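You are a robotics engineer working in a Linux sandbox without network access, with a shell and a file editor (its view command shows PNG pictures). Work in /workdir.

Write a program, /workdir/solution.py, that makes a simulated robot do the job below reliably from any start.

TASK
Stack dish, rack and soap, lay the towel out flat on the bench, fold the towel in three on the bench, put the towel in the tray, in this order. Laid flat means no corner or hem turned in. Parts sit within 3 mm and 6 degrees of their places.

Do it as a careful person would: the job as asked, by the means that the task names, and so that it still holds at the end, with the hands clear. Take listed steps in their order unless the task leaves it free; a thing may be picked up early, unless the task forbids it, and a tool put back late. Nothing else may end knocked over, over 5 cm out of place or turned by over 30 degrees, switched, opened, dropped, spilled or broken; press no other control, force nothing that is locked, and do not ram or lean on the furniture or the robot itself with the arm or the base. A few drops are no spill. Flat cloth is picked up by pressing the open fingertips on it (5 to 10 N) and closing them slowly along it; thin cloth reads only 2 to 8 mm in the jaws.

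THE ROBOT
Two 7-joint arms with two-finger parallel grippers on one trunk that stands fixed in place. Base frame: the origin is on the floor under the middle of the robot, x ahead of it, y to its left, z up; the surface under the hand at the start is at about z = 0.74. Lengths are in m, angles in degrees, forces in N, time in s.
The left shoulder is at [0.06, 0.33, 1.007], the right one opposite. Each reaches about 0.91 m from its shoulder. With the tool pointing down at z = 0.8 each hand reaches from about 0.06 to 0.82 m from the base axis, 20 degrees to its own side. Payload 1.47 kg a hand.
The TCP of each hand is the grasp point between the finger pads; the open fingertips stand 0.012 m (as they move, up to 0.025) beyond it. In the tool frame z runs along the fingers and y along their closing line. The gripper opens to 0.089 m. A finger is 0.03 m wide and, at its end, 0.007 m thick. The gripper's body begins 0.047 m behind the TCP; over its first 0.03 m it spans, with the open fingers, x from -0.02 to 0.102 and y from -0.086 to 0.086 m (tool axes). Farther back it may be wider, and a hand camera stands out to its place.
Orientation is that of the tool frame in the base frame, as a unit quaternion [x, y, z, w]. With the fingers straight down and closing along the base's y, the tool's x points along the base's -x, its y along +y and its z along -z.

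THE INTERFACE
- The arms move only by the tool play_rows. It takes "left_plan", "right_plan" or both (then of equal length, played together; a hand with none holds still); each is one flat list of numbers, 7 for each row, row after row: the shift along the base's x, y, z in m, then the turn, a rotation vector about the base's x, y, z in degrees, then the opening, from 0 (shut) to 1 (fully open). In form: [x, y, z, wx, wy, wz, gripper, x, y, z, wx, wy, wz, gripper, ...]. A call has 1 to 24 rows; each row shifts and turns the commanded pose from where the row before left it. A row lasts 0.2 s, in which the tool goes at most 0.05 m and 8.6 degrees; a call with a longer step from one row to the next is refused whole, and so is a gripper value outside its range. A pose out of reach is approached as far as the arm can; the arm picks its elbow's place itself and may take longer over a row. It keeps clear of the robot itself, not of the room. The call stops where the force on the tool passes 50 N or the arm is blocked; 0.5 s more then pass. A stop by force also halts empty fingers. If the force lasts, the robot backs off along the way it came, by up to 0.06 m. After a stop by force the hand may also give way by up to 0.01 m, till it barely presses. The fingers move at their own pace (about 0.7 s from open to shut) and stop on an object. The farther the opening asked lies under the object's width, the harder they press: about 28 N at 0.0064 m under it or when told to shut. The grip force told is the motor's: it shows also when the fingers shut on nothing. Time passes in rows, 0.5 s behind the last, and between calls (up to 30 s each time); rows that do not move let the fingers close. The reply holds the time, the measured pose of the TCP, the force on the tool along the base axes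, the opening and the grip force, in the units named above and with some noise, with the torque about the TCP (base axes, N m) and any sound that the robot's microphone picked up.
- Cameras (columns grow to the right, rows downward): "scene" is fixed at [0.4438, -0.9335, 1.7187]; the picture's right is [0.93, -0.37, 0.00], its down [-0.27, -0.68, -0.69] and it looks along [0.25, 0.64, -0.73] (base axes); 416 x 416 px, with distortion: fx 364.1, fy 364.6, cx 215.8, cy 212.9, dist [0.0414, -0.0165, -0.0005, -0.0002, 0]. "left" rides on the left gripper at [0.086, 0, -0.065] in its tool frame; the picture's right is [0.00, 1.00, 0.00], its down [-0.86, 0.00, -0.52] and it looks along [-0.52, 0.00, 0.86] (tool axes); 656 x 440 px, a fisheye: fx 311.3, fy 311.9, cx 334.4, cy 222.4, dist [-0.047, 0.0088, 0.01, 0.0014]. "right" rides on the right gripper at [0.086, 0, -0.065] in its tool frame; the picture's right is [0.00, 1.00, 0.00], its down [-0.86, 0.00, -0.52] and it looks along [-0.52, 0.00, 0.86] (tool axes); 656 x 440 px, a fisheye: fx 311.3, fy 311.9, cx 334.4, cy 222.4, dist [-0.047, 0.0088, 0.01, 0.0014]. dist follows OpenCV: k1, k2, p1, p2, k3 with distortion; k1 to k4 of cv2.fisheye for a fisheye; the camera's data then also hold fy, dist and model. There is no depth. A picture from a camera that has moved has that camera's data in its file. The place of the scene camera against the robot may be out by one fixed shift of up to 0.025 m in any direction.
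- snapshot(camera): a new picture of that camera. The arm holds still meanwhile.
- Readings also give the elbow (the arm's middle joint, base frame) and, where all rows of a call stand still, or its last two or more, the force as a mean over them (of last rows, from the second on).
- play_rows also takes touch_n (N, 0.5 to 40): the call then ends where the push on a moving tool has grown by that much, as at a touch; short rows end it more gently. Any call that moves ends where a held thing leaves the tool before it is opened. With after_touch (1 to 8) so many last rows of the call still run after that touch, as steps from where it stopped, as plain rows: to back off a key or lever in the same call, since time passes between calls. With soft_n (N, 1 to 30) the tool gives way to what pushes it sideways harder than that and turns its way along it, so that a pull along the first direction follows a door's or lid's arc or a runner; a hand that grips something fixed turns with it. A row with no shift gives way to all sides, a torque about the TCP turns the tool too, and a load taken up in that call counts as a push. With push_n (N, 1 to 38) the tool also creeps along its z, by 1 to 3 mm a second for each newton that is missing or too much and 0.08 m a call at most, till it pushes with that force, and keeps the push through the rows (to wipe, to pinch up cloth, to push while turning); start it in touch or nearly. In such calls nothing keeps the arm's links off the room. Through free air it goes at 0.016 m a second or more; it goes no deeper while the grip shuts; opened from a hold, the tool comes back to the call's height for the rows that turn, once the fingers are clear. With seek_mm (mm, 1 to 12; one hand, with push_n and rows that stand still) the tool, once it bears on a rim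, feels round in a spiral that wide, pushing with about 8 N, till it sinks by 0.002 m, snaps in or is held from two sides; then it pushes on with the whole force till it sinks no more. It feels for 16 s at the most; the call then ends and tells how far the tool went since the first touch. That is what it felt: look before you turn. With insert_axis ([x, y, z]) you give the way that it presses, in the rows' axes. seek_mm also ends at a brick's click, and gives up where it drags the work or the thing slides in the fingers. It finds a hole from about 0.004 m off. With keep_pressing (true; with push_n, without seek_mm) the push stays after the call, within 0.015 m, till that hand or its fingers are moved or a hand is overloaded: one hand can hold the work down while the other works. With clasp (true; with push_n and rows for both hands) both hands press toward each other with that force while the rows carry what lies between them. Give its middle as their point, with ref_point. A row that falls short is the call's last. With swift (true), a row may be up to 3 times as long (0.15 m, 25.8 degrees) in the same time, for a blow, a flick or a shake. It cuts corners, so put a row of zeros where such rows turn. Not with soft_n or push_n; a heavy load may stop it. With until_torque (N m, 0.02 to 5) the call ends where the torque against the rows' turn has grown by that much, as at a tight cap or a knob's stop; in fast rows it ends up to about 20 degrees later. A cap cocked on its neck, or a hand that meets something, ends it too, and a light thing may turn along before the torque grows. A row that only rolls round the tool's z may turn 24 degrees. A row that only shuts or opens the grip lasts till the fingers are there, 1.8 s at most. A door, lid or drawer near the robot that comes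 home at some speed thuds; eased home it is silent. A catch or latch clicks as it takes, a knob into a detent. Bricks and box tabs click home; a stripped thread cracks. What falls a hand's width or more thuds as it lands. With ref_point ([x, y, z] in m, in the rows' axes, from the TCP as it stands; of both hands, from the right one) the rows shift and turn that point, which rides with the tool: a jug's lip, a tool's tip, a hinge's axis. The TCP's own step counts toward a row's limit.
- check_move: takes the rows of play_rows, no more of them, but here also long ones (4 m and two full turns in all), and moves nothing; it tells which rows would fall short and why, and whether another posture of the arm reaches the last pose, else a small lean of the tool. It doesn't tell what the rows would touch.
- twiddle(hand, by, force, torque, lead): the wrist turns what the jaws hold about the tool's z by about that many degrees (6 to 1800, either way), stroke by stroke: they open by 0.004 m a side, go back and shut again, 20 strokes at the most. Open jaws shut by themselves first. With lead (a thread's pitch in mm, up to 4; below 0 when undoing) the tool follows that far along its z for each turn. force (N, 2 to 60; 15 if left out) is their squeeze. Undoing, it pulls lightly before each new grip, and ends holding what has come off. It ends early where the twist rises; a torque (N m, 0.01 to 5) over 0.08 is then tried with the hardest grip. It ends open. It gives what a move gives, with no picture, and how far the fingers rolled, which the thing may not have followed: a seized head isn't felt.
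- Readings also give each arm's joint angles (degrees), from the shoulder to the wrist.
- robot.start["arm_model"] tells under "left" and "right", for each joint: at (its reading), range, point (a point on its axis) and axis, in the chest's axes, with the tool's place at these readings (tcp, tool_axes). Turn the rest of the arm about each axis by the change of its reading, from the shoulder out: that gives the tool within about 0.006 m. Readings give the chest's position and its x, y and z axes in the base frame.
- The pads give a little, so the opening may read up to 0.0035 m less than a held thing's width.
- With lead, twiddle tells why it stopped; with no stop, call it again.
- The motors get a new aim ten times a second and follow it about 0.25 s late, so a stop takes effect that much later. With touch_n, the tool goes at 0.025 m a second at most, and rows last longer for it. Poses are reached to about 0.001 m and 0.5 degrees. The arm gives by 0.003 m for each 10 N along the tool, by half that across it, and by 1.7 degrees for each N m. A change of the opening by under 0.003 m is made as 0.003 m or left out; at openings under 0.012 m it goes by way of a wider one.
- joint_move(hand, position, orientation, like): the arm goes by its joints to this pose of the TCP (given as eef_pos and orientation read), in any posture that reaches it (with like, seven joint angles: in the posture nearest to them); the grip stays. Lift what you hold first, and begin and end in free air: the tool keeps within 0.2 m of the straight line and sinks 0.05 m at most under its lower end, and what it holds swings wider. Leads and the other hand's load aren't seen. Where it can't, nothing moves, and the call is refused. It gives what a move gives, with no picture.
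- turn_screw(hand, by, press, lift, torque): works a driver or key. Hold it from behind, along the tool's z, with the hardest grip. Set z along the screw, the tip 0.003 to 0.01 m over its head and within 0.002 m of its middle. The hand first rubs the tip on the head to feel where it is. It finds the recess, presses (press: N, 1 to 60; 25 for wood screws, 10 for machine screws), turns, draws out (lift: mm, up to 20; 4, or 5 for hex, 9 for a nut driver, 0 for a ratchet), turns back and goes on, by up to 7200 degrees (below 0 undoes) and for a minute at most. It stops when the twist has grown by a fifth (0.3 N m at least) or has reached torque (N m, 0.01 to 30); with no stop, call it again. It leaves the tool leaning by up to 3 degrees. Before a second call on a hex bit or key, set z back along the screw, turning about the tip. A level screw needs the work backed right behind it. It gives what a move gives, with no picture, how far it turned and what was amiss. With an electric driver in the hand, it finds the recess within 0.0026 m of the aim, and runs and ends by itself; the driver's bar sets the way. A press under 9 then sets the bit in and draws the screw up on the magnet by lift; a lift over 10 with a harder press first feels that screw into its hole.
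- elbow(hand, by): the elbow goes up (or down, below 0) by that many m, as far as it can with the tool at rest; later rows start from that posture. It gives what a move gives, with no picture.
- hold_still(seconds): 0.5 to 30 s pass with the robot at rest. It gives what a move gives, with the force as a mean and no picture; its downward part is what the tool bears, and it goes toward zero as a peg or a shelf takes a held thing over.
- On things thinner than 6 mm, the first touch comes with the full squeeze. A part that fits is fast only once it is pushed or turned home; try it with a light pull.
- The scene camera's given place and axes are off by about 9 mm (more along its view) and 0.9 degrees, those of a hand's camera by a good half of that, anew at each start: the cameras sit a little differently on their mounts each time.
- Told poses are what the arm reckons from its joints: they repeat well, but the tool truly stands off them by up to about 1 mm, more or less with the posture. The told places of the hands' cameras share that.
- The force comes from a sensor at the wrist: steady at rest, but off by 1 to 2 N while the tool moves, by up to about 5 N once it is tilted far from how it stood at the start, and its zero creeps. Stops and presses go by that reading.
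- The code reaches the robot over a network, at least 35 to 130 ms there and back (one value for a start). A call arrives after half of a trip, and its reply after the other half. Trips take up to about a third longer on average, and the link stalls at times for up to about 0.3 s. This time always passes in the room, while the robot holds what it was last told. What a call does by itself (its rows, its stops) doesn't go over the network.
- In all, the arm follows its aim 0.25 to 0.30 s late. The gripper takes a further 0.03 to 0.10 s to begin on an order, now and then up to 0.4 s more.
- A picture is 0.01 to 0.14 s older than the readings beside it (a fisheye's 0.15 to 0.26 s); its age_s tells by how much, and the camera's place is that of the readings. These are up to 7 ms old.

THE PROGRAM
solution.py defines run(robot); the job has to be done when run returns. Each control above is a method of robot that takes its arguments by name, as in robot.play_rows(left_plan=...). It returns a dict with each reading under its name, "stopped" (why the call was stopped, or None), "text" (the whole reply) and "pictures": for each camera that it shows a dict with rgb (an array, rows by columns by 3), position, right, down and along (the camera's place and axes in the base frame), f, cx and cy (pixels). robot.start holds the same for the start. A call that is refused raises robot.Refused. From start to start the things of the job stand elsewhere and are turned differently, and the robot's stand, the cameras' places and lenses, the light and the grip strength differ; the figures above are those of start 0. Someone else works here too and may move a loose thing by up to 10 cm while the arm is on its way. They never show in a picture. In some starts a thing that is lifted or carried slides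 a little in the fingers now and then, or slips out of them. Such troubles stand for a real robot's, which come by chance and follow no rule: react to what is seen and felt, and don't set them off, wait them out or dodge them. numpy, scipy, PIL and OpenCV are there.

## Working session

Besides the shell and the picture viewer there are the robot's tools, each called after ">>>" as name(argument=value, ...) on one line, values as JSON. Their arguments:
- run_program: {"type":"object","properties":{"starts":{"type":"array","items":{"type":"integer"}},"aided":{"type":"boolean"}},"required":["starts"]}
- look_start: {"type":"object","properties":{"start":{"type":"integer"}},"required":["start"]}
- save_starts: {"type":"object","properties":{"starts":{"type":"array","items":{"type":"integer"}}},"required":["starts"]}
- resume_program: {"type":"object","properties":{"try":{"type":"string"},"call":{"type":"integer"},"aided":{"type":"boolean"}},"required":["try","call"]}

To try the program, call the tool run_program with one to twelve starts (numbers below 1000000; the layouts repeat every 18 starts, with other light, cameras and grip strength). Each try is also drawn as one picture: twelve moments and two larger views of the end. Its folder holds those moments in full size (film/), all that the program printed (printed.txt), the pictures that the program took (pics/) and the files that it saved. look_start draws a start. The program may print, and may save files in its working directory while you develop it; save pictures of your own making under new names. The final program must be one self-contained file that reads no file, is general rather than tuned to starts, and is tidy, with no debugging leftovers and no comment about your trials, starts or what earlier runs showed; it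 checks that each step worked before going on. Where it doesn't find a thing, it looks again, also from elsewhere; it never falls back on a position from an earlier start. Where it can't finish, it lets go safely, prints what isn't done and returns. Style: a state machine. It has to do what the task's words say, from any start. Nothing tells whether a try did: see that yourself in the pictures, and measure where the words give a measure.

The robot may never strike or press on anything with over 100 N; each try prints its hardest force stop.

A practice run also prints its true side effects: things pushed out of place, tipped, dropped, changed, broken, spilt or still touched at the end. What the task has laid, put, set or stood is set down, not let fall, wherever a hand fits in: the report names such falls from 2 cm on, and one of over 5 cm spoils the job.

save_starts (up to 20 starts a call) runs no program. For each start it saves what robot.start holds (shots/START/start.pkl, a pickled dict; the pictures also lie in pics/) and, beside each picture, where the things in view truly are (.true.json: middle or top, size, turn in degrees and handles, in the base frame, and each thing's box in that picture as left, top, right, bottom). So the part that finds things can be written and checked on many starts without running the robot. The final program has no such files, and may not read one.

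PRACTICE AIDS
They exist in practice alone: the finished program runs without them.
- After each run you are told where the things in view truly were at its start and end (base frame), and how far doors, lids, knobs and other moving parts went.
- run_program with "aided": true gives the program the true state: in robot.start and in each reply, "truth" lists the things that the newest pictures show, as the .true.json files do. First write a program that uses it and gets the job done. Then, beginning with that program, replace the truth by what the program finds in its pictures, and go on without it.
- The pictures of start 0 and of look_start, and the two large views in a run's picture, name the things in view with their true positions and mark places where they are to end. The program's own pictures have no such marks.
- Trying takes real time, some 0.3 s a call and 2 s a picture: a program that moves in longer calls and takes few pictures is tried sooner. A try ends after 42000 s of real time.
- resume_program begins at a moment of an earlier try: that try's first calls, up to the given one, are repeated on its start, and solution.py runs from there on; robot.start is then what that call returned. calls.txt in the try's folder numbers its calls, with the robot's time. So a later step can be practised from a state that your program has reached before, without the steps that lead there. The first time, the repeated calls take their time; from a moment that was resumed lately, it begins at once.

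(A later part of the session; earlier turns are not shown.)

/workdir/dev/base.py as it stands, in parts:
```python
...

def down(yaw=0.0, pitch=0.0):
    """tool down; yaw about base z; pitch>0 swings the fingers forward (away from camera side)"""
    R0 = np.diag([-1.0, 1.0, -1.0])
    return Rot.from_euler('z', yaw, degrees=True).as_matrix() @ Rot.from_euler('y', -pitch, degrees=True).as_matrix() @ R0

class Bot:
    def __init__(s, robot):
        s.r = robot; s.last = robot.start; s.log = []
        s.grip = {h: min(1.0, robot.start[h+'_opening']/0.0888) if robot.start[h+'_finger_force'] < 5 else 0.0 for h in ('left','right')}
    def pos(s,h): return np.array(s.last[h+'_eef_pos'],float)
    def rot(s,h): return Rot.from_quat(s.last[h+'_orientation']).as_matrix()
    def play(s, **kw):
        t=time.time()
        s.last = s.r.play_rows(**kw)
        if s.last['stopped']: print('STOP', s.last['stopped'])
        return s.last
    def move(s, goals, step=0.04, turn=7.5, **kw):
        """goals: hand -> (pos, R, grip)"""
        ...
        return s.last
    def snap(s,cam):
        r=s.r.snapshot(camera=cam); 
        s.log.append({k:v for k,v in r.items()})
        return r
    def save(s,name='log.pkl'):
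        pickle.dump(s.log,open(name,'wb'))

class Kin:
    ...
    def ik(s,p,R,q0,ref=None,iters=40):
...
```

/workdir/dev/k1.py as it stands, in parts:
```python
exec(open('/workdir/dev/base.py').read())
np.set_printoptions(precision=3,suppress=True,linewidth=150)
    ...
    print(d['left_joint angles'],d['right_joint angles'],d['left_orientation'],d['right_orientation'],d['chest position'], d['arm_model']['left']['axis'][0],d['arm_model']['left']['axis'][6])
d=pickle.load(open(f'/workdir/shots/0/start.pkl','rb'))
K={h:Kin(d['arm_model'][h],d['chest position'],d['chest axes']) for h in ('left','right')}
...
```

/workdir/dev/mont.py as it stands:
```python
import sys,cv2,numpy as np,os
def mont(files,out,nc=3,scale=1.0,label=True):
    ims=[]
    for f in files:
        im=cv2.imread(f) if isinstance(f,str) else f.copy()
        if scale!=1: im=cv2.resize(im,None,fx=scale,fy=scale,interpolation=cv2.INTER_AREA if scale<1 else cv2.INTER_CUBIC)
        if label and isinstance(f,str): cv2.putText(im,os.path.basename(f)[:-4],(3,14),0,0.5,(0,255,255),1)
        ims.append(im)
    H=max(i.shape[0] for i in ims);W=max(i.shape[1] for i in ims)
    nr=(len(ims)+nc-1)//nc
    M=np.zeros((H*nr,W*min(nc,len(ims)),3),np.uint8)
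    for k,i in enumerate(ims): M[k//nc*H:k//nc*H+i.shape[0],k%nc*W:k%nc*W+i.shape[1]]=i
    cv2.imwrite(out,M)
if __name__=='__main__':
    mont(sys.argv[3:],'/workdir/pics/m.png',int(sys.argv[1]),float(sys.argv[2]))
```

```bash
cd /workdir; python3 - <<'EOF'
import json,numpy as np
np.set_printoptions(precision=3,suppress=True,linewidth=170)
for i in range(18):
    T={}
    for c in ('scene','left','right'):
        for t in json.load(open(f'shots/{i}/pics/000_{c}.true.json'))['things']: T[t['name']]=t
    b=T['bench']; a=np.radians(b['yaw']+90); R=np.array([[np.cos(a),np.sin(a)],[-np.sin(a),np.cos(a)]])
    o=np.array(b['top'][:2])
    f=lambda p:R@(np.array(p[:2])-o)+[0.4,0]
    ti=T['tray inside']
    print(i,'rob',f([0,0]),b['yaw']+90,'tray',f(ti['top']),ti['yaw']-b['yaw'],'board',f(T['small black work board']['centre']),'towel',f(T['towel']['centre']),'dish',f(T['white soap dish']['centre']),'rack',f(T['slatted soap rack']['centre']))
EOF
python3 - <<'EOF'
s=open('/workdir/dev/base.py').read()
a=s.index('def down'); b=s.index('class Bot')
s=s[:a]+'''def down(yaw=0.0, pitch=0.0):
    """tool down, camera on the far side; pitch>0 swings the fingers toward the camera's side"""
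    R0 = np.diag([1.0, -1.0, -1.0])
    return Rot.from_euler('z', yaw, degrees=True).as_matrix() @ Rot.from_euler('y', -pitch, degrees=True).as_matrix() @ R0

'''+s[b:]
s=s.replace('''    def snap(s,cam):''','''    def q(s,h): return np.array(s.last[h+'_joint angles'],float)
    def kin(s,h):
        st=s.r.start
        return Kin(st['arm_model'][h],st['chest position'],st['chest axes'])
    def jm(s,h,p,R):
        K=s.kin(h); ref=np.array([0,0,0,90,0,90,0.])
        q,e=K.ik(np.array(p,float),R,np.array([20,10,10,110,0,60,20.]),ref)
        print('jm',h,q.round(0),round(e,4))
        s.last=s.r.joint_move(hand=h,position=[float(v) for v in p],orientation=[float(v) for v in Rot.from_matrix(R).as_quat()],like=[float(v) for v in q])
        print('   ->',s.last[h+'_joint angles'],s.last['clock'],s.last['stopped'])
    def tell(s,h):
        l=s.last
        print(l['clock'],h,l[h+'_eef_pos'],'F',l[h+'_contact_force'],'open',l[h+'_opening'],l[h+'_finger_force'],'q',l[h+'_joint angles'],[x for x in l['text'].split('\\n') if 'reach' in x or 'sound' in x])
    def towel(s,r):
        for t in r.get('truth',[]):
            if t['name']=='towel': print('   towel',t['own_corners'],t['lies_open'],t['top_z']); return t
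    def snap(s,cam):''')
open('/workdir/dev/base.py','w').write(s)
EOF
cat dev/base.py > solution.py; cat >> solution.py <<'EOF'
def run(robot):
    b=Bot(robot)
    T={t['name']:t for t in robot.start['truth']}
    t0=time.time()
    b.jm('right',[0.45,-0.3,1.05],down())
    b.jm('left',[0.45,0.2,1.05],down())
    c=np.array(T['towel']['centre'])
    R=down(0,31)
    b.move({'left':(c+[0,0,0.28]-R@np.array([0.086,0,-0.065]),R,1)}); b.tell('left'); b.snap('left')
    k=np.array(T['towel']['own_corners'][2]); 
    d=c-k; d[2]=0; d/=np.linalg.norm(d)
    g=k+0.025*d
    yaw=(np.degrees(np.arctan2(d[1],d[0]))+90)%180-90
    R=down(yaw)
    b.move({'left':([g[0],g[1],0.80],R,0.5)}); b.tell('left');b.snap('left')
    r=b.move({'left':([g[0],g[1],0.74],R,0.5)},touch_n=3); print(r['text'])
    plan=[]
    for o in np.linspace(0.5,0,8): plan+=[0,0,0,0,0,0,float(o)]
    r=b.play(left_plan=plan,push_n=7); print(r['text']); b.grip['left']=0
    b.snap('left')
    r=b.move({'left':([g[0],g[1],0.85],R,0)}); b.tell('left'); print(time.time()-t0)
    b.towel(b.snap('left'))
    r=b.move({'left':([0.5,0.05,1.25],down(0,45),0)}); b.tell('left'); print(time.time()-t0)
    b.towel(b.snap('scene'))
    r=b.move({'right':([0.45,-0.2,1.05],down(80,90),1)}); b.tell('right'); print(time.time()-t0)
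    b.towel(b.snap('right'))
    b.r.hold_still(seconds=2)
    b.towel(b.snap('right'))
    b.towel(b.snap('left'))
    b.save()
EOF
```

```text
0 rob [-0.302  0.016] -4.0 tray [ 0.241 -0.308] -10.0 board [0.189 0.326] towel [0.219 0.109] dish [0.321 0.404] rack [0.177 0.324]
1 rob [-0.237  0.011] 3.0 tray [ 0.232 -0.334] -8.0 board [0.165 0.362] towel [0.234 0.031] dish [0.254 0.356] rack [0.153 0.363]
2 rob [-0.352  0.063] 12.0 tray [ 0.221 -0.305] 2.0 board [0.181 0.352] towel [0.239 0.079] dish [0.322 0.431] rack [0.309 0.277]
3 rob [-0.419 -0.026] 31.0 tray [ 0.239 -0.324] -12.0 board [0.191 0.386] towel [0.259 0.011] dish [0.309 0.422] rack [0.179 0.388]
4 rob [-0.272  0.103] -2.0 tray [ 0.225 -0.337] 13.0 board [0.168 0.336] towel [0.184 0.08 ] dish [0.284 0.42 ] rack [0.278 0.286]
5 rob [-0.216  0.072] -1.0 tray [ 0.206 -0.335] 4.0 board [0.192 0.364] towel [ 0.156 -0.002] dish [0.311 0.436] rack [0.166 0.31 ]
6 rob [-0.252  0.126] -1.0 tray [ 0.207 -0.287] -4.0 board [0.163 0.35 ] towel [0.26  0.012] dish [0.276 0.278] rack [0.165 0.416]
7 rob [-0.262  0.079] -3.0 tray [ 0.241 -0.303] 4.0 board [0.184 0.349] towel [0.253 0.013] dish [0.296 0.426] rack [0.08 0.41]
8 rob [-0.205  0.094] -2.0 tray [ 0.228 -0.321] 9.0 board [0.192 0.362] towel [0.203 0.075] dish [0.28  0.382] rack [0.18 0.36]
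9 rob [-0.28   0.113] 4.0 tray [ 0.223 -0.294] -17.0 board [0.183 0.362] towel [0.265 0.07 ] dish [0.301 0.4  ] rack [0.18  0.404]
10 rob [-0.285  0.09 ] 3.0 tray [ 0.214 -0.384] -8.0 board [0.18  0.382] towel [0.205 0.117] dish [0.302 0.411] rack [0.168 0.384]
11 rob [-0.286  0.104] 3.0 tray [ 0.229 -0.29 ] -7.0 board [0.201 0.376] towel [ 0.227 -0.026] dish [0.317 0.398] rack [0.189 0.378]
12 rob [-0.247  0.049] -6.0 tray [ 0.24 -0.26] -7.0 board [0.173 0.369] towel [0.185 0.08 ] dish [0.323 0.391] rack [0.16  0.416]
13 rob [-0.316  0.07 ] 6.0 tray [ 0.244 -0.304] -5.0 board [0.177 0.358] towel [0.236 0.049] dish [0.311 0.415] rack [0.168 0.277]
14 rob [-0.307  0.084] 3.0 tray [ 0.225 -0.305] 7.0 board [0.172 0.34 ] towel [0.257 0.027] dish [0.274 0.275] rack [0.159 0.34 ]
15 rob [-0.277  0.089] -9.0 tray [ 0.243 -0.365] -4.0 board [0.207 0.37 ] towel [0.178 0.093] dish [0.314 0.28 ] rack [0.178 0.331]
16 rob [-0.267  0.017] -1.0 tray [ 0.213 -0.281] -8.0 board [0.182 0.333] towel [0.189 0.042] dish [0.279 0.417] rack [0.178 0.315]
17 rob [-0.279  0.084] 9.0 tray [ 0.213 -0.335] -8.0 board [0.22  0.368] towel [ 0.179 -0.03 ] dish [0.329 0.431] rack [0.2  0.43]
```

>>> run_program(starts=[0], aided=true)

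```text
start 0: the program ran to its end; ended at 32 s after 18 calls; force stops 0; side effects: guest towel is still touched; picture: runs/003_start0/film.png
truly, at the start (base frame, m): white soap dish middle [0.648, 0.344, 0.762], turned 146.0 degrees; slatted soap rack middle [0.499, 0.274, 0.762], turned -81.0 degrees; green soap middle [0.407, 0.263, 0.765], turned -87.0 degrees; towel middle [0.526, 0.056, 0.764], its own corners [[0.499, -0.046, 0.743], [0.585, 0.03, 0.743], [0.617, 0.137, 0.743], [0.449, 0.002, 0.772]], 21% lying open; bench top [0.699, -0.065, 0.74], turned -94.0 degrees; tray inside top [0.519, -0.361, 0.745], turned -104.0 degrees; small black work board middle [0.511, 0.275, 0.746], turned -83.0 degrees; tray middle [0.519, -0.361, 0.754], turned -104.0 degrees
truly, at the end (base frame, m): white soap dish middle [0.648, 0.344, 0.762], turned 146.0 degrees; slatted soap rack middle [0.499, 0.274, 0.762], turned -81.0 degrees; green soap middle [0.407, 0.263, 0.765], turned -87.0 degrees; towel middle [0.492, 0.048, 1.024], its own corners [[0.466, 0.017, 0.788], [0.441, 0.021, 0.883], [0.541, 0.041, 1.237], [0.488, 0.027, 1.07]], 8% lying open; bench top [0.699, -0.065, 0.74], turned -94.0 degrees; tray inside top [0.519, -0.361, 0.745], turned -104.0 degrees; tray middle [0.519, -0.361, 0.754], turned -104.0 degrees
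12]
right_eef_pos: [0.4498, -0.2999, 1.05]
right_orientation: [1.0, 0.003, -0.001, -0.001]
right_contact_force: [0.1, -0.1, -0.1]
right_wrist_torque: [0.01, 0.01, 0.0]
right_opening: 0.0888
right_finger_force: 0.0
right_joint angles: [2.5, -17.0, 1.6, 120.7, 0.6, 76.4, 3.6]
right_elbow: [0.024, -0.33, 1.303]
left joints allow a turn about the tool's z of: [270.0, -140.0]
chest position: [-0.0001, -0.0001, 1.0071]
chest axes: [[1.0, 0.0, 0.0001], [0.0, 1.0, 0.0], [-0.0001, 0.0, 1.0]]
stopped in row 2 (left hand): the force on the tool changed by as much as was asked; the commanded pose now lies on the row's line, as far along as the tool got
clock: 20.7
left_eef_pos: [0.5989, 0.1204, 0.7764]
left_orientation: [0.935, 0.356, 0.003, 0.002]
left_contact_force: [-0.8, 1.0, 7.2]
left_mean force: [-0.78, 1.01, 6.57]
left_wrist_torque: [-0.03, 0.13, -0.02]
left_opening: 0.0065
left_finger_force: 8.7
left_joint angles: [2.3, 36.8, 21.6, 101.6, -18.4, 44.7, 74.8]
left_elbow: [0.274, 0.3019, 1.212]
right_eef_pos: [0.4497, -0.2999, 1.05]
right_orientation: [1.0, 0.003, -0.001, -0.001]
right_contact_force: [0.1, 0.1, -0.1]
right_mean force: [0.11, 0.13, -0.24]
right_wrist_torque: [-0.01, 0.01, 0.0]
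right_opening: 0.0888
right_finger_force: 0.1
right_joint angles: [2.5, -17.0, 1.6, 120.7, 0.6, 76.4, 3.6]
right_elbow: [0.024, -0.33, 1.303]
left joints allow a turn about the tool's z of: [270.0, -140.0]
chest position: [-0.0002, -0.0001, 1.0071]
chest axes: [[1.0, 0.0, 0.0002], [0.0, 1.0, 0.0], [-0.0002, 0.0, 1.0]]
22.0 left [0.5974, 0.1204, 0.8467] F [0.2, -0.2, 0.2] open 0.0059 7.7 q [1.3, 29.8, 23.5, 99.7, -14.5, 53.5, 72.4] []
68.92209148406982
   towel [[0.499, -0.046, 0.743], [0.585, 0.028, 0.743], [0.619, 0.129, 0.81], [0.477, 0.007, 0.782]] 0.2 0.851
24.9 left [0.4998, 0.05, 1.2497] F [0.2, -0.2, -0.9] open 0.0041 27.7 q [8.6, -16.5, 28.2, 103.2, -22.4, 56.6, 44.9] []
84.83434820175171
   towel [[0.442, 0.022, 0.792], [0.435, 0.04, 0.885], [0.54, 0.041, 1.238], [0.479, 0.028, 1.072]] 0.08 1.249
29.0 right [0.45, -0.2006, 1.0497] F [0.4, -0.1, 0.0] open 0.0888 0.1 q [67.9, -42.8, -77.2, 145.0, 60.8, 58.6, -126.7] []
100.71954250335693
   towel [[0.458, 0.017, 0.789], [0.435, 0.024, 0.884], [0.541, 0.041, 1.237], [0.485, 0.027, 1.071]] 0.08 1.247
   towel [[0.464, 0.016, 0.789], [0.439, 0.021, 0.883], [0.541, 0.041, 1.237], [0.487, 0.027, 1.07]] 0.08 1.247
   towel [[0.465, 0.017, 0.789], [0.44, 0.021, 0.883], [0.541, 0.041, 1.237], [0.488, 0.027, 1.07]] 0.08 1.247
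```

```bash
cd /workdir; head -14 runs/003_start0/printed.txt | cut -c1-200; cat runs/003_start0/calls.txt; ls runs/003_start0/pics/*.png; python3 dev/mont.py 3 1 $(ls runs/003_start0/pics/*.png | tail -n +4)
```

```text
jm right [  2. -17.   2. 121.   1.  76.   4.] 0.0
   -> [2.4, -17.0, 1.7, 120.7, 0.6, 76.5, 3.7] 3.6 None
jm left [  9. -13.   9. 117.   2.  76.  17.] 0.0
   -> [8.1, -13.5, 9.2, 117.2, 2.0, 76.1, 16.4] 7.4 None
9.1 left [0.4862, 0.0558, 0.9444] F [0.4, -0.3, 0.0] open 0.0888 0.0 q [6.1, -5.0, 30.3, 134.8, -33.8, 28.7, 64.0] []
11.2 left [0.5985, 0.1202, 0.7992] F [-0.1, -0.5, 0.2] open 0.0443 0.0 q [1.4, 34.4, 22.9, 101.4, -17.5, 47.3, 74.3] []
STOP stopped in row 2 (left hand): the force on the tool changed by as much as was asked; the commanded pose now lies on the row's line, as far along as the tool got
clock: 13.3
left_eef_pos: [0.598, 0.1196, 0.7775]
left_orientation: [0.935, 0.355, 0.0, -0.002]
left_contact_force: [0.2, 0.0, 2.1]
left_wrist_torque: [0.04, 0.1, -0.01]
left_opening: 0.0443
left_finger_force: 0.3
1 3.6 s joint_move
2 7.4 s joint_move
3 9.1 s play_rows
4 9.2 s snapshot
5 11.2 s play_rows
6 11.3 s snapshot
7 13.3 s play_rows
8 20.7 s play_rows
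9 20.8 s snapshot
10 22.0 s play_rows
11 22.1 s snapshot
12 24.9 s play_rows
13 25.1 s snapshot
14 29.0 s play_rows
15 29.1 s snapshot
16 31.7 s hold_still
17 31.8 s snapshot
18 32.0 s snapshot
runs/003_start0/pics/000_left.png
runs/003_start0/pics/000_right.png
runs/003_start0/pics/000_scene.png
runs/003_start0/pics/005_left.png
runs/003_start0/pics/007_left.png
runs/003_start0/pics/012_left.png
runs/003_start0/pics/014_left.png
runs/003_start0/pics/016_scene.png
runs/003_start0/pics/018_right.png
runs/003_start0/pics/021_right.png
runs/003_start0/pics/022_left.png
```

View /workdir/pics/m.png

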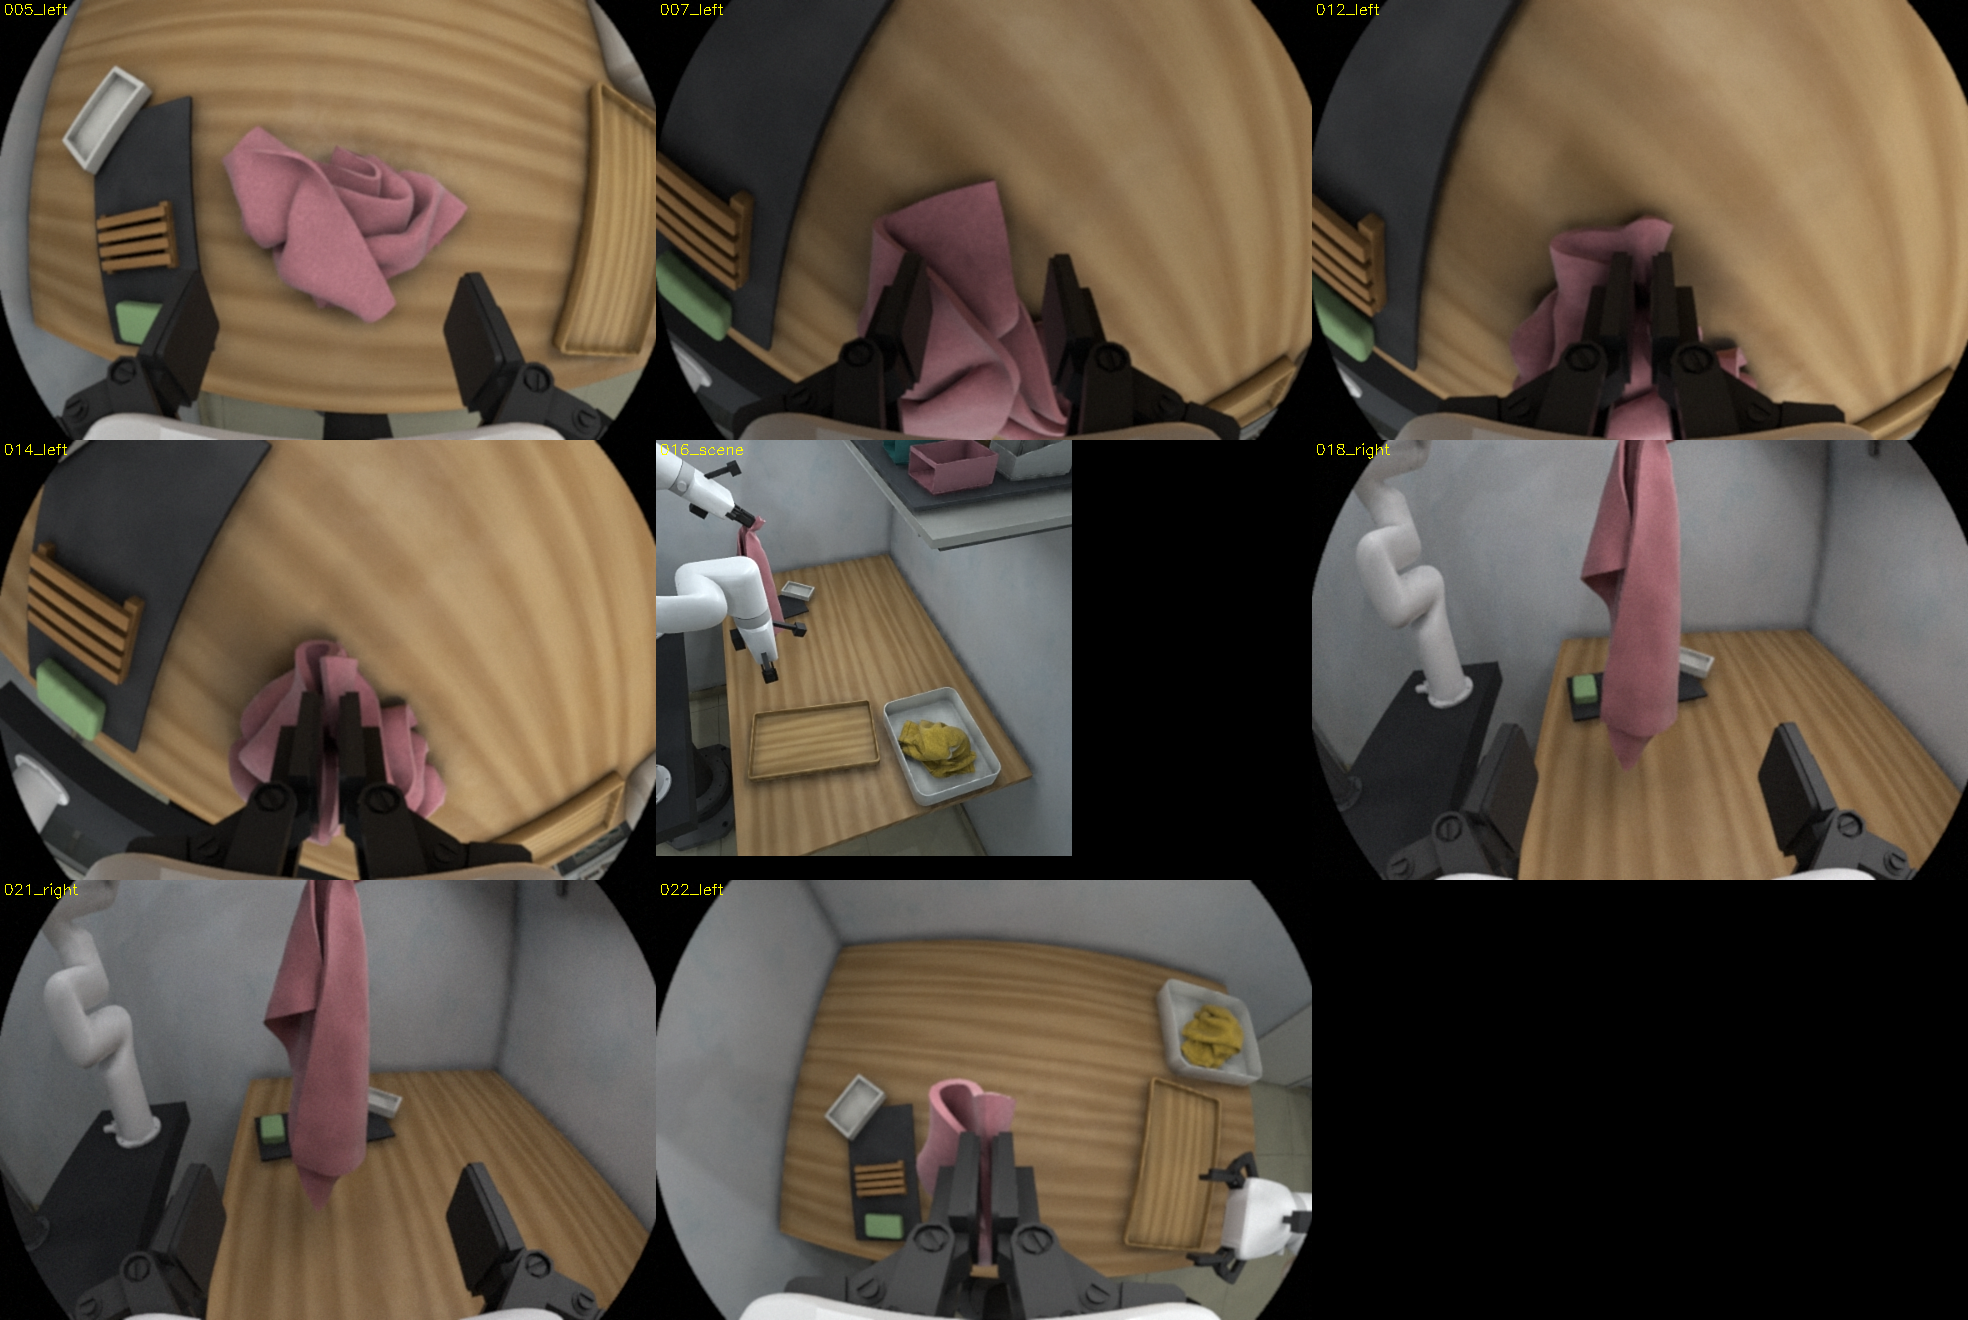

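```bash
cd /workdir; which gcc g++ cc clang; python3 -c "import numba" ; python3 - <<'EOF'
import pickle
d=pickle.load(open('/workdir/shots/0/start.pkl','rb'))
s=open('/workdir/dev/base.py').read()
s=s.replace("        st=s.r.start\n","        st=s.r.start if 'arm_model' in s.r.start else ST0\n")
s=s.replace("class Bot:","ST0="+repr({k:d[k] for k in ('arm_model','chest position','chest axes')})+"\nclass Bot:")
s=s.replace("    def snap(s,cam):","""    def truth(s,cam='scene'):
        return s.towel(s.snap(cam))
    def pinch(s,h,xy,yaw,op=0.5,n=3,force=7,pitch=0):
        R=down(yaw,pitch)
        s.move({h:([xy[0],xy[1],0.785],R,op)})
        s.move({h:([xy[0],xy[1],0.745],R,op)},touch_n=2); s.tell(h)
        plan=[]
        for o in np.linspace(op,0,n+1)[1:]: plan+=[0,0,0,0,0,0,float(o)]
        s.play(**{h+'_plan':plan},push_n=force); s.grip[h]=0; s.tell(h)
    def top(s,h,c,height=0.4,yaw=0):
        R=down(yaw,31)
        s.move({h:(np.array([c[0],c[1],0.74+height])-R@np.array([0.086,0,-0.065]),R,None)})
        return s.snap(h)
    def snap(s,cam):""")
open('/workdir/dev/base.py','w').write(s)
EOF
cat dev/base.py > solution.py; cat >> solution.py <<'EOF'
def run(robot):
    b=Bot(robot); t0=time.time()
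    print(list(robot.start.keys()))
    b.move({'right':([0.45,-0.3,1.05],down(20,0),1)})
    # lay the tip: start far, drag toward the robot
    b.move({'left':([0.66,-0.03,1.22],down(0,45),0)})
    b.move({'left':([0.55,0.06,1.08],down(0,30),0)})
    b.move({'left':([0.36,0.20,0.90],down(0,0),0)})
    b.move({'left':([0.33,0.22,0.80],down(0,0),0)}); print(time.time()-t0)
    t=b.towel(b.top('right',[0.55,-0.05],0.3))
    C=np.array(t['own_corners']); k=C[0]; d=np.array(t['centre'])-k; d[2]=0; d/=np.linalg.norm(d)
    yaw=(np.degrees(np.arctan2(d[1],d[0]))+90)%180-90
    b.move({'left':(None,None,0.6)})
    b.move({'left':([0.4,0.3,1.05],down(),1)})
    b.pinch('right',k+0.025*d,yaw,0.5,3); b.snap('right')
    b.move({'right':([0.55,-0.02,1.0],down(0,20),0)})
    b.move({'right':([0.55,-0.02,1.38],down(0,70),0)}); b.tell('right'); print(time.time()-t0)
    b.move({'left':([0.42,0.3,1.12],down(-65,90),1)}); b.tell('left')
    b.towel(b.snap('left')); b.snap('right')
    b.last=robot.hold_still(seconds=0.5); print(time.time()-t0)
    b.save()
EOF
```

```text
which: no gcc in (/usr/local/sbin:/usr/local/bin:/usr/sbin:/usr/bin:/sbin:/bin)
which: no g++ in (/usr/local/sbin:/usr/local/bin:/usr/sbin:/usr/bin:/sbin:/bin)
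which: no cc in (/usr/local/sbin:/usr/local/bin:/usr/sbin:/usr/bin:/sbin:/bin)
which: no clang in (/usr/local/sbin:/usr/local/bin:/usr/sbin:/usr/bin:/sbin:/bin)
Traceback (most recent call last):
  File "<string>", line 1, in <module>
    import numba
ModuleNotFoundError: No module named 'numba'
```

>>> resume_program(try="003_start0", call=16, aided=true)

```text
start 0: the program ran to its end; ended at 66 s after 19 calls; force stops 0; side effects: guest towel is still touched; picture: runs/004_start0/film.png
truly, at the start (base frame, m): white soap dish middle [0.648, 0.344, 0.762], turned 146.0 degrees; slatted soap rack middle [0.499, 0.274, 0.762], turned -81.0 degrees; green soap middle [0.407, 0.263, 0.765], turned -87.0 degrees; towel middle [0.526, 0.056, 0.764], its own corners [[0.499, -0.046, 0.743], [0.585, 0.03, 0.743], [0.617, 0.137, 0.743], [0.449, 0.002, 0.772]], 21% lying open; bench top [0.699, -0.065, 0.74], turned -94.0 degrees; tray inside top [0.519, -0.361, 0.745], turned -104.0 degrees; small black work board middle [0.511, 0.275, 0.746], turned -83.0 degrees; tray middle [0.519, -0.361, 0.754], turned -104.0 degrees
truly, at the end (base frame, m): white soap dish middle [0.648, 0.344, 0.762], turned 146.0 degrees; slatted soap rack middle [0.499, 0.274, 0.762], turned -81.0 degrees; green soap middle [0.407, 0.263, 0.765], turned -87.0 degrees; towel middle [0.57, -0.017, 1.131], its own corners [[0.577, -0.02, 1.396], [0.54, 0.023, 1.12], [0.583, 0.017, 0.896], [0.586, -0.097, 1.014]], 9% lying open; bench top [0.699, -0.065, 0.74], turned -94.0 degrees; tray inside top [0.519, -0.361, 0.745], turned -104.0 degrees; small cream drawer middle [0.859, 0.088, 1.473], turned -91.0 degrees; small black work board middle [0.511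, 0.275, 0.746], turned -83.0 degrees; teal casing middle [0.844, -0.241, 1.478], turned -99.0 degrees; grey work board middle [0.93, -0.081, 1.452], turned -94.0 degrees; small cream drawer middle [0.868, 0.225, 1.473], turned -98.0 degrees; white casing middle [0.975, -0.084, 1.478], turned -94.0 degrees; low purple divider middle [0.981, 0.071, 1.467], turned -94.0 degrees
['stopped', 'text', 'clock', 'left_eef_pos', 'left_orientation', 'left_contact_force', 'left_mean force', 'left_wrist_torque', 'left_opening', 'left_finger_force', 'left_joint angles', 'left_elbow', 'right_eef_pos', 'right_orientation', 'right_contact_force', 'right_mean force', 'right_wrist_torque', 'right_opening', 'right_finger_force', 'right_joint angles', 'right_elbow', 'chest position', 'chest axes', 'truth', 'pictures', 'arm_model']
41.270466804504395
   towel [[0.551, -0.052, 0.743], [0.492, -0.006, 0.743], [0.352, 0.208, 0.763], [0.302, 0.121, 0.743]] 0.37 0.792
STOP stopped in row 2 (right hand): the force on the tool changed by as much as was asked; the commanded pose now lies on the row's line, as far along as the tool got
51.7 right [0.5358, -0.0315, 0.7673] F [0.3, 0.2, 1.5] open 0.0448 0.8 q [12.7, 35.2, 21.3, 106.1, -18.3, 41.9, 96.7] []
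54.7 right [0.5378, -0.0301, 0.7683] F [1.1, 1.2, 6.9] open 0.0043 27.6 q [12.8, 35.2, 21.3, 105.9, -18.4, 41.5, 96.7] []
60.5 right [0.5495, -0.0197, 1.3793] F [0.0, 0.1, -1.2] open 0.0043 27.9 q [8.1, -8.3, 32.0, 89.0, -49.7, 48.8, 58.7] []
112.67465734481812
STOP stopped in row 13 (left hand): the arm was blocked (forearm on something outside); the commanded pose is now the measured one
64.5 left [0.4153, 0.3006, 1.101] F [0.0, -0.1, -0.2] open 0.0888 0.1 q [22.8, -56.5, -38.8, 155.3, 40.8, 45.6, -77.1] []
   towel [[0.577, -0.021, 1.396], [0.543, 0.024, 1.12], [0.586, 0.014, 0.896], [0.579, -0.099, 1.014]] 0.09 1.396
137.384592294693
```

```bash
cd /workdir; cat runs/004_start0/calls.txt | tail -22 | tr '\n' ';'; ls runs/004_start0/pics/*.png runs/004_start0/film; python3 dev/mont.py 3 1 $(ls runs/004_start0/pics/*.png | tail -n 4) runs/004_start0/film/11*
```

```text
14 29.0 s play_rows;15 29.1 s snapshot;16 31.7 s hold_still;17 35.2 s play_rows;18 36.9 s play_rows;19 38.6 s play_rows;20 40.8 s play_rows;21 42.0 s play_rows;22 44.0 s play_rows;23 44.1 s snapshot;24 45.4 s play_rows;25 47.5 s play_rows;26 49.9 s play_rows;27 51.7 s play_rows;28 54.7 s play_rows;29 54.9 s snapshot;30 57.1 s play_rows;31 60.5 s play_rows;32 64.5 s play_rows;33 64.5 s snapshot;34 64.7 s snapshot;35 65.8 s hold_still;runs/004_start0/pics/030_right.png
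runs/004_start0/pics/038_right.png
runs/004_start0/pics/043_left.png
runs/004_start0/pics/044_right.png

runs/004_start0/film:
00_0s.png
01_7s.png
02_13s.png
03_21s.png
04_29s.png
05_35s.png
06_41s.png
07_48s.png
08_55s.png
09_60s.png
10_66s.png
11_66s.png
```

View /workdir/pics/m.png

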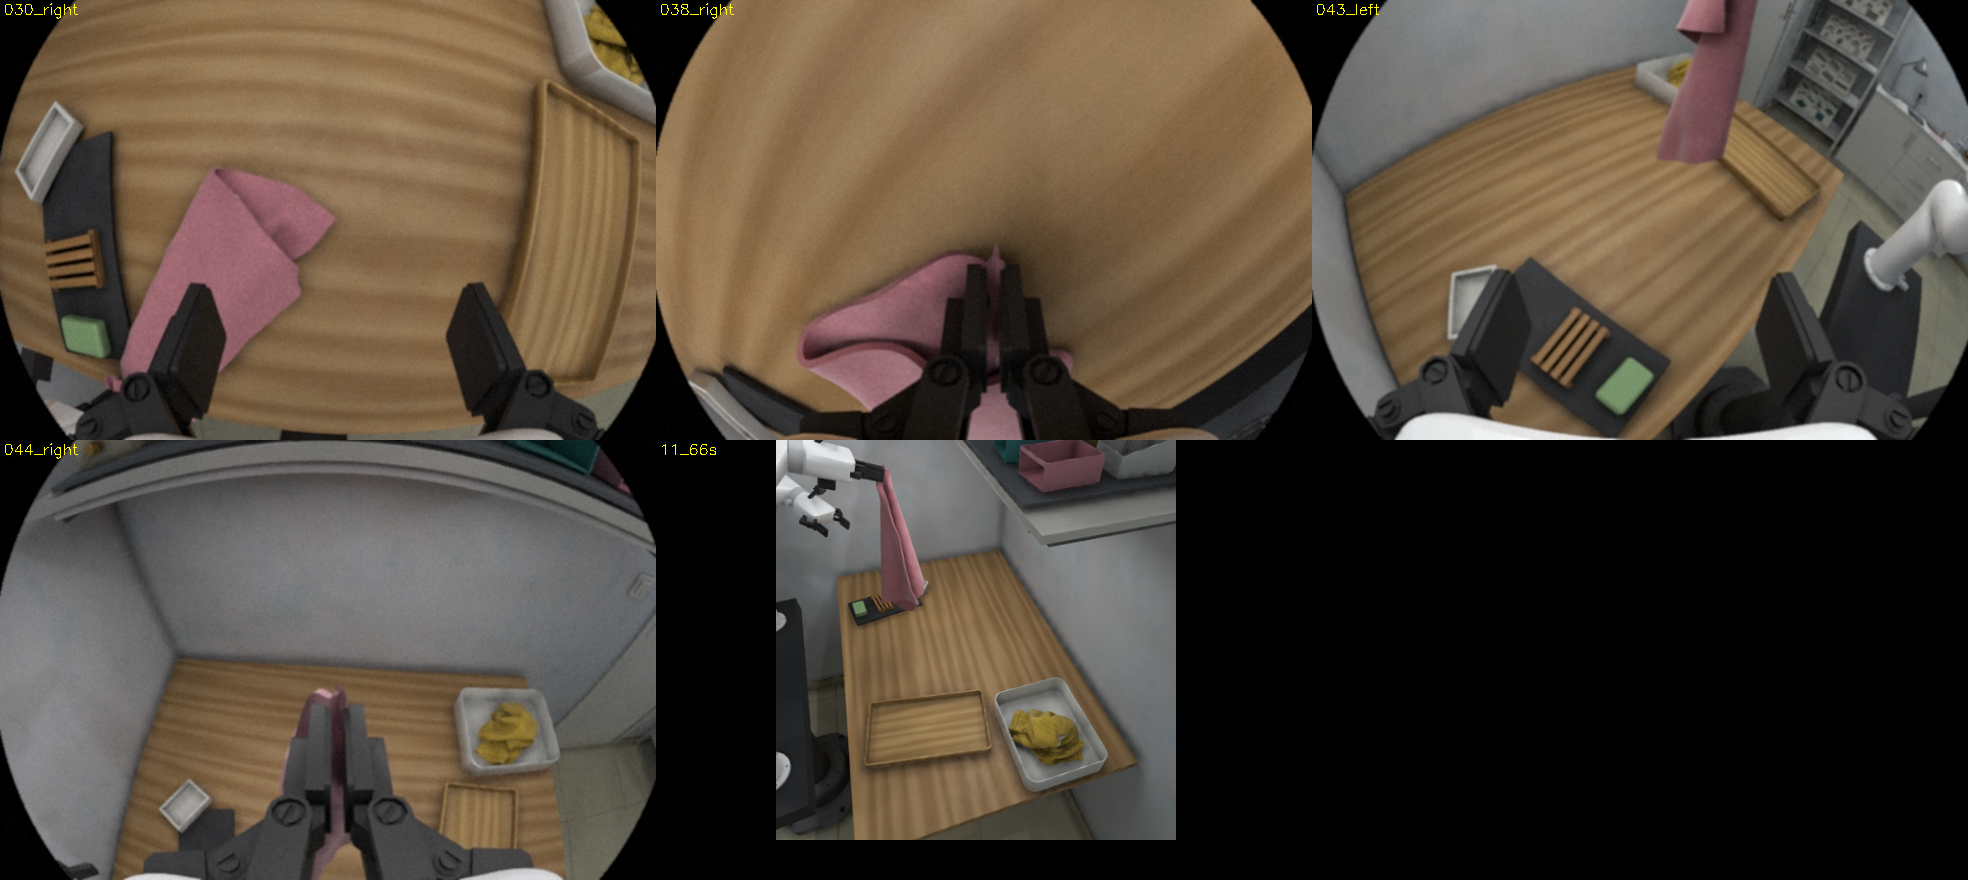

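```bash
cd /workdir; python3 -c "
import cv2,numpy as np
a=cv2.imread('runs/004_start0/pics/043_left.png')[0:200,300:500]; b=cv2.imread('runs/004_start0/film/11_66s.png')[0:200,20:220]
cv2.imwrite('pics/m.png',cv2.resize(np.hstack([a,b]),None,fx=3,fy=3,interpolation=cv2.INTER_CUBIC))"
cat dev/base.py > solution.py; cat >> solution.py <<'EOF'
def run(robot):
    b=Bot(robot); t0=time.time()
    b.move({'left':([0.45,0.25,1.05],down(0,20),1)}); b.tell('left')
    b.move({'right':([0.64,0.08,1.30],down(0,60),0)})
    b.move({'right':([0.58,0.02,1.16],down(0,40),0)})
    b.move({'right':([0.42,-0.13,1.0],down(0,10),0)})
    b.move({'right':([0.34,-0.2,0.92],down(0,0),0)}); print(time.time()-t0)
    t=b.towel(b.top('left',[0.58,0.05],0.25))
    C=np.array(t['own_corners']); k=C[2]; d=np.array(t['centre'])-k; d[2]=0; d/=np.linalg.norm(d)
    yaw=(np.degrees(np.arctan2(d[1],d[0]))+90)%180-90
    b.pinch('left',k+0.025*d,yaw,0.5,3); b.snap('left')
    b.move({'left':([0.62,0.18,1.1],down(0,30),0),'right':([0.62,-0.22,1.1],down(0,30),0)}); b.tell('left'); b.tell('right')
    for i in range(8):
        b.move({'left':(b.pos('left')+[0,0.008,0],None,0),'right':(b.pos('right')-[0,0.008,0],None,0)}); b.tell('left'); b.tell('right')
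        if abs(b.last['left_contact_force'][1]-b.last['right_contact_force'][1])>5: break
    b.truth('scene'); print(time.time()-t0)
    b.last=robot.hold_still(seconds=0.5)
    yl=b.pos('left')[1]-0.01; yr=b.pos('right')[1]+0.01
    b.move({'left':([0.66,yl,1.0],down(0,30),0),'right':([0.66,yr,1.0],down(0,30),0)})
    b.move({'left':([0.45,yl,0.85],down(0,0),0),'right':([0.45,yr,0.85],down(0,0),0)})
    b.truth('scene'); b.snap('left'); b.snap('right'); print(time.time()-t0)
    b.last=robot.hold_still(seconds=0.5)
    b.save()
EOF
```

```text
(no output)
```

View /workdir/pics/m.png

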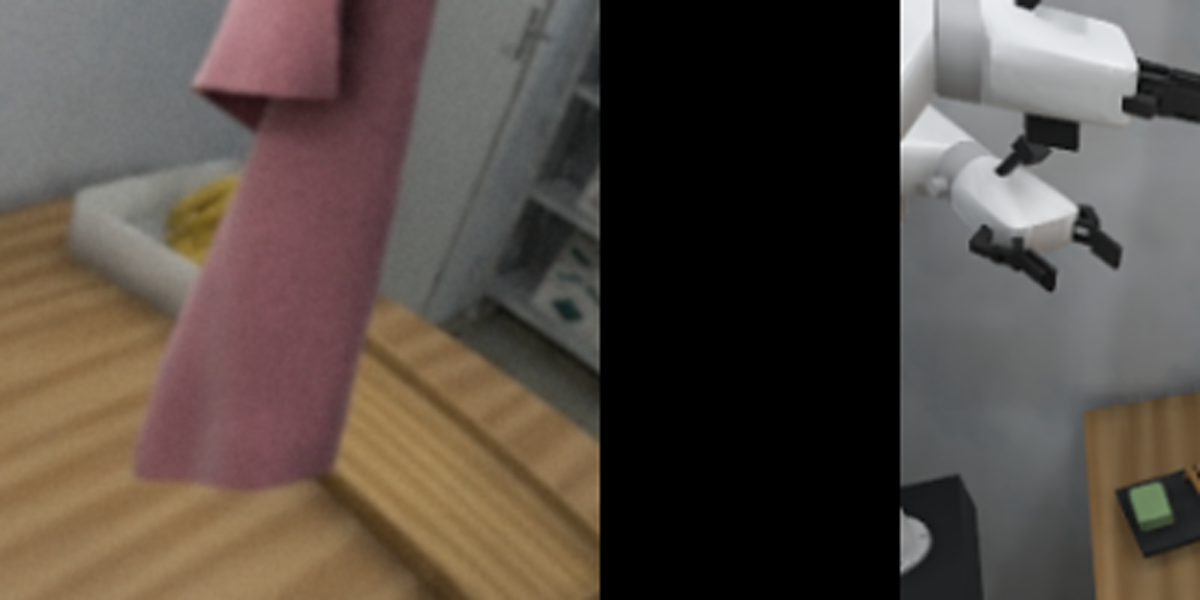

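>>> resume_program(try="004_start0", call=35, aided=true)

```text
start 0: the program ran to its end; ended at 103 s after 23 calls; force stops 0; side effects: guest towel is still touched; picture: runs/005_start0/film.png
truly, at the start (base frame, m): white soap dish middle [0.648, 0.344, 0.762], turned 146.0 degrees; slatted soap rack middle [0.499, 0.274, 0.762], turned -81.0 degrees; green soap middle [0.407, 0.263, 0.765], turned -87.0 degrees; towel middle [0.526, 0.056, 0.764], its own corners [[0.499, -0.046, 0.743], [0.585, 0.03, 0.743], [0.617, 0.137, 0.743], [0.449, 0.002, 0.772]], 21% lying open; bench top [0.699, -0.065, 0.74], turned -94.0 degrees; tray inside top [0.519, -0.361, 0.745], turned -104.0 degrees; small black work board middle [0.511, 0.275, 0.746], turned -83.0 degrees; tray middle [0.519, -0.361, 0.754], turned -104.0 degrees
truly, at the end (base frame, m): white soap dish middle [0.648, 0.344, 0.762], turned 146.0 degrees; slatted soap rack middle [0.499, 0.274, 0.762], turned -81.0 degrees; green soap middle [0.407, 0.263, 0.765], turned -87.0 degrees; towel middle [0.443, -0.016, 0.782], its own corners [[0.476, -0.234, 0.83], [0.584, -0.069, 0.75], [0.473, 0.192, 0.839], [0.51, 0.039, 0.743]], 40% lying open; bench top [0.699, -0.065, 0.74], turned -94.0 degrees; tray inside top [0.519, -0.361, 0.745], turned -104.0 degrees; small black work board middle [0.511, 0.275, 0.746], turned -83.0 degrees; tray middle [0.519, -0.361, 0.754], turned -104.0 degrees
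68.2 left [0.4491, 0.2504, 1.0506] F [0.3, -0.2, -0.2] open 0.0888 0.0 q [-13.4, -34.0, 22.5, 138.1, 11.7, 54.3, 2.8] []
48.51103186607361
   towel [[0.366, -0.201, 0.899], [0.454, -0.036, 0.772], [0.591, 0.047, 0.743], [0.502, -0.102, 0.743]] 0.35 0.907
STOP stopped in row 2 (left hand): the force on the tool changed by as much as was asked; the commanded pose now lies on the row's line, as far along as the tool got
83.9 left [0.5732, 0.0295, 0.768] F [-0.2, -0.1, 1.9] open 0.0448 0.0 q [-7.3, 51.0, 47.6, 94.2, -44.0, 55.5, 98.8] []
90.7 left [0.5736, 0.0294, 0.7683] F [-0.3, -0.3, 6.9] open 0.0059 10.5 q [-7.5, 50.7, 47.5, 94.8, -44.1, 54.6, 98.9] []
94.2 left [0.6192, 0.1803, 1.0961] F [0.4, -0.8, -0.1] open 0.0049 28.3 q [-76.9, 10.9, 100.0, 107.6, -28.7, 48.8, 35.2] []
94.2 right [0.6206, -0.2197, 1.0999] F [-0.1, 0.6, -0.5] open 0.0043 27.6 q [-4.5, -3.5, 17.1, 109.9, -7.7, 44.8, 17.0] []
95.2 left [0.6196, 0.1877, 1.096] F [0.2, -1.2, -0.1] open 0.0049 28.4 q [-79.0, 12.2, 101.8, 108.1, -30.3, 48.8, 35.2] []
95.2 right [0.62, -0.2277, 1.0994] F [-0.3, 0.8, -0.6] open 0.0043 28.1 q [-4.9, -3.9, 16.5, 110.5, -7.0, 44.5, 15.7] []
96.2 left [0.6187, 0.1952, 1.096] F [0.3, -1.8, -0.3] open 0.0049 27.9 q [-80.9, 13.5, 103.5, 108.7, -31.5, 49.1, 35.3] []
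96.2 right [0.62, -0.2347, 1.0992] F [0.1, 1.4, -0.4] open 0.0043 27.7 q [-5.2, -4.4, 16.0, 111.4, -6.5, 43.6, 14.8] []
97.0 left [0.6183, 0.2018, 1.0959] F [0.1, -3.0, -0.1] open 0.0051 27.5 q [-82.3, 14.7, 104.6, 109.1, -32.5, 49.2, 35.2] []
97.0 right [0.6202, -0.2432, 1.0998] F [0.0, 2.7, -0.6] open 0.0043 27.8 q [-5.5, -4.7, 15.4, 111.6, -5.6, 43.5, 13.3] []
   towel [[0.652, -0.244, 1.095], [0.64, -0.078, 0.867], [0.645, 0.202, 1.099], [0.587, 0.038, 0.893]] 0.18 1.099
174.40181159973145
   towel [[0.475, -0.234, 0.829], [0.584, -0.069, 0.75], [0.473, 0.192, 0.839], [0.51, 0.039, 0.743]] 0.39 0.839
214.04435205459595
```

```bash
cd /workdir; tail -23 runs/005_start0/calls.txt | tr '\n' ';'; python3 dev/mont.py 3 1 $(ls runs/005_start0/pics/*.png | tail -n 6)
```

```text
36 68.2 s play_rows;37 70.4 s play_rows;38 72.8 s play_rows;39 75.5 s play_rows;40 77.0 s play_rows;41 79.9 s play_rows;42 80.1 s snapshot;43 82.2 s play_rows;44 83.9 s play_rows;45 90.7 s play_rows;46 90.8 s snapshot;47 94.2 s play_rows;48 95.2 s play_rows;49 96.2 s play_rows;50 97.0 s play_rows;51 97.2 s snapshot;52 98.3 s hold_still;53 99.7 s play_rows;54 101.9 s play_rows;55 102.0 s snapshot;56 102.1 s snapshot;57 102.2 s snapshot;58 103.3 s hold_still;
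```

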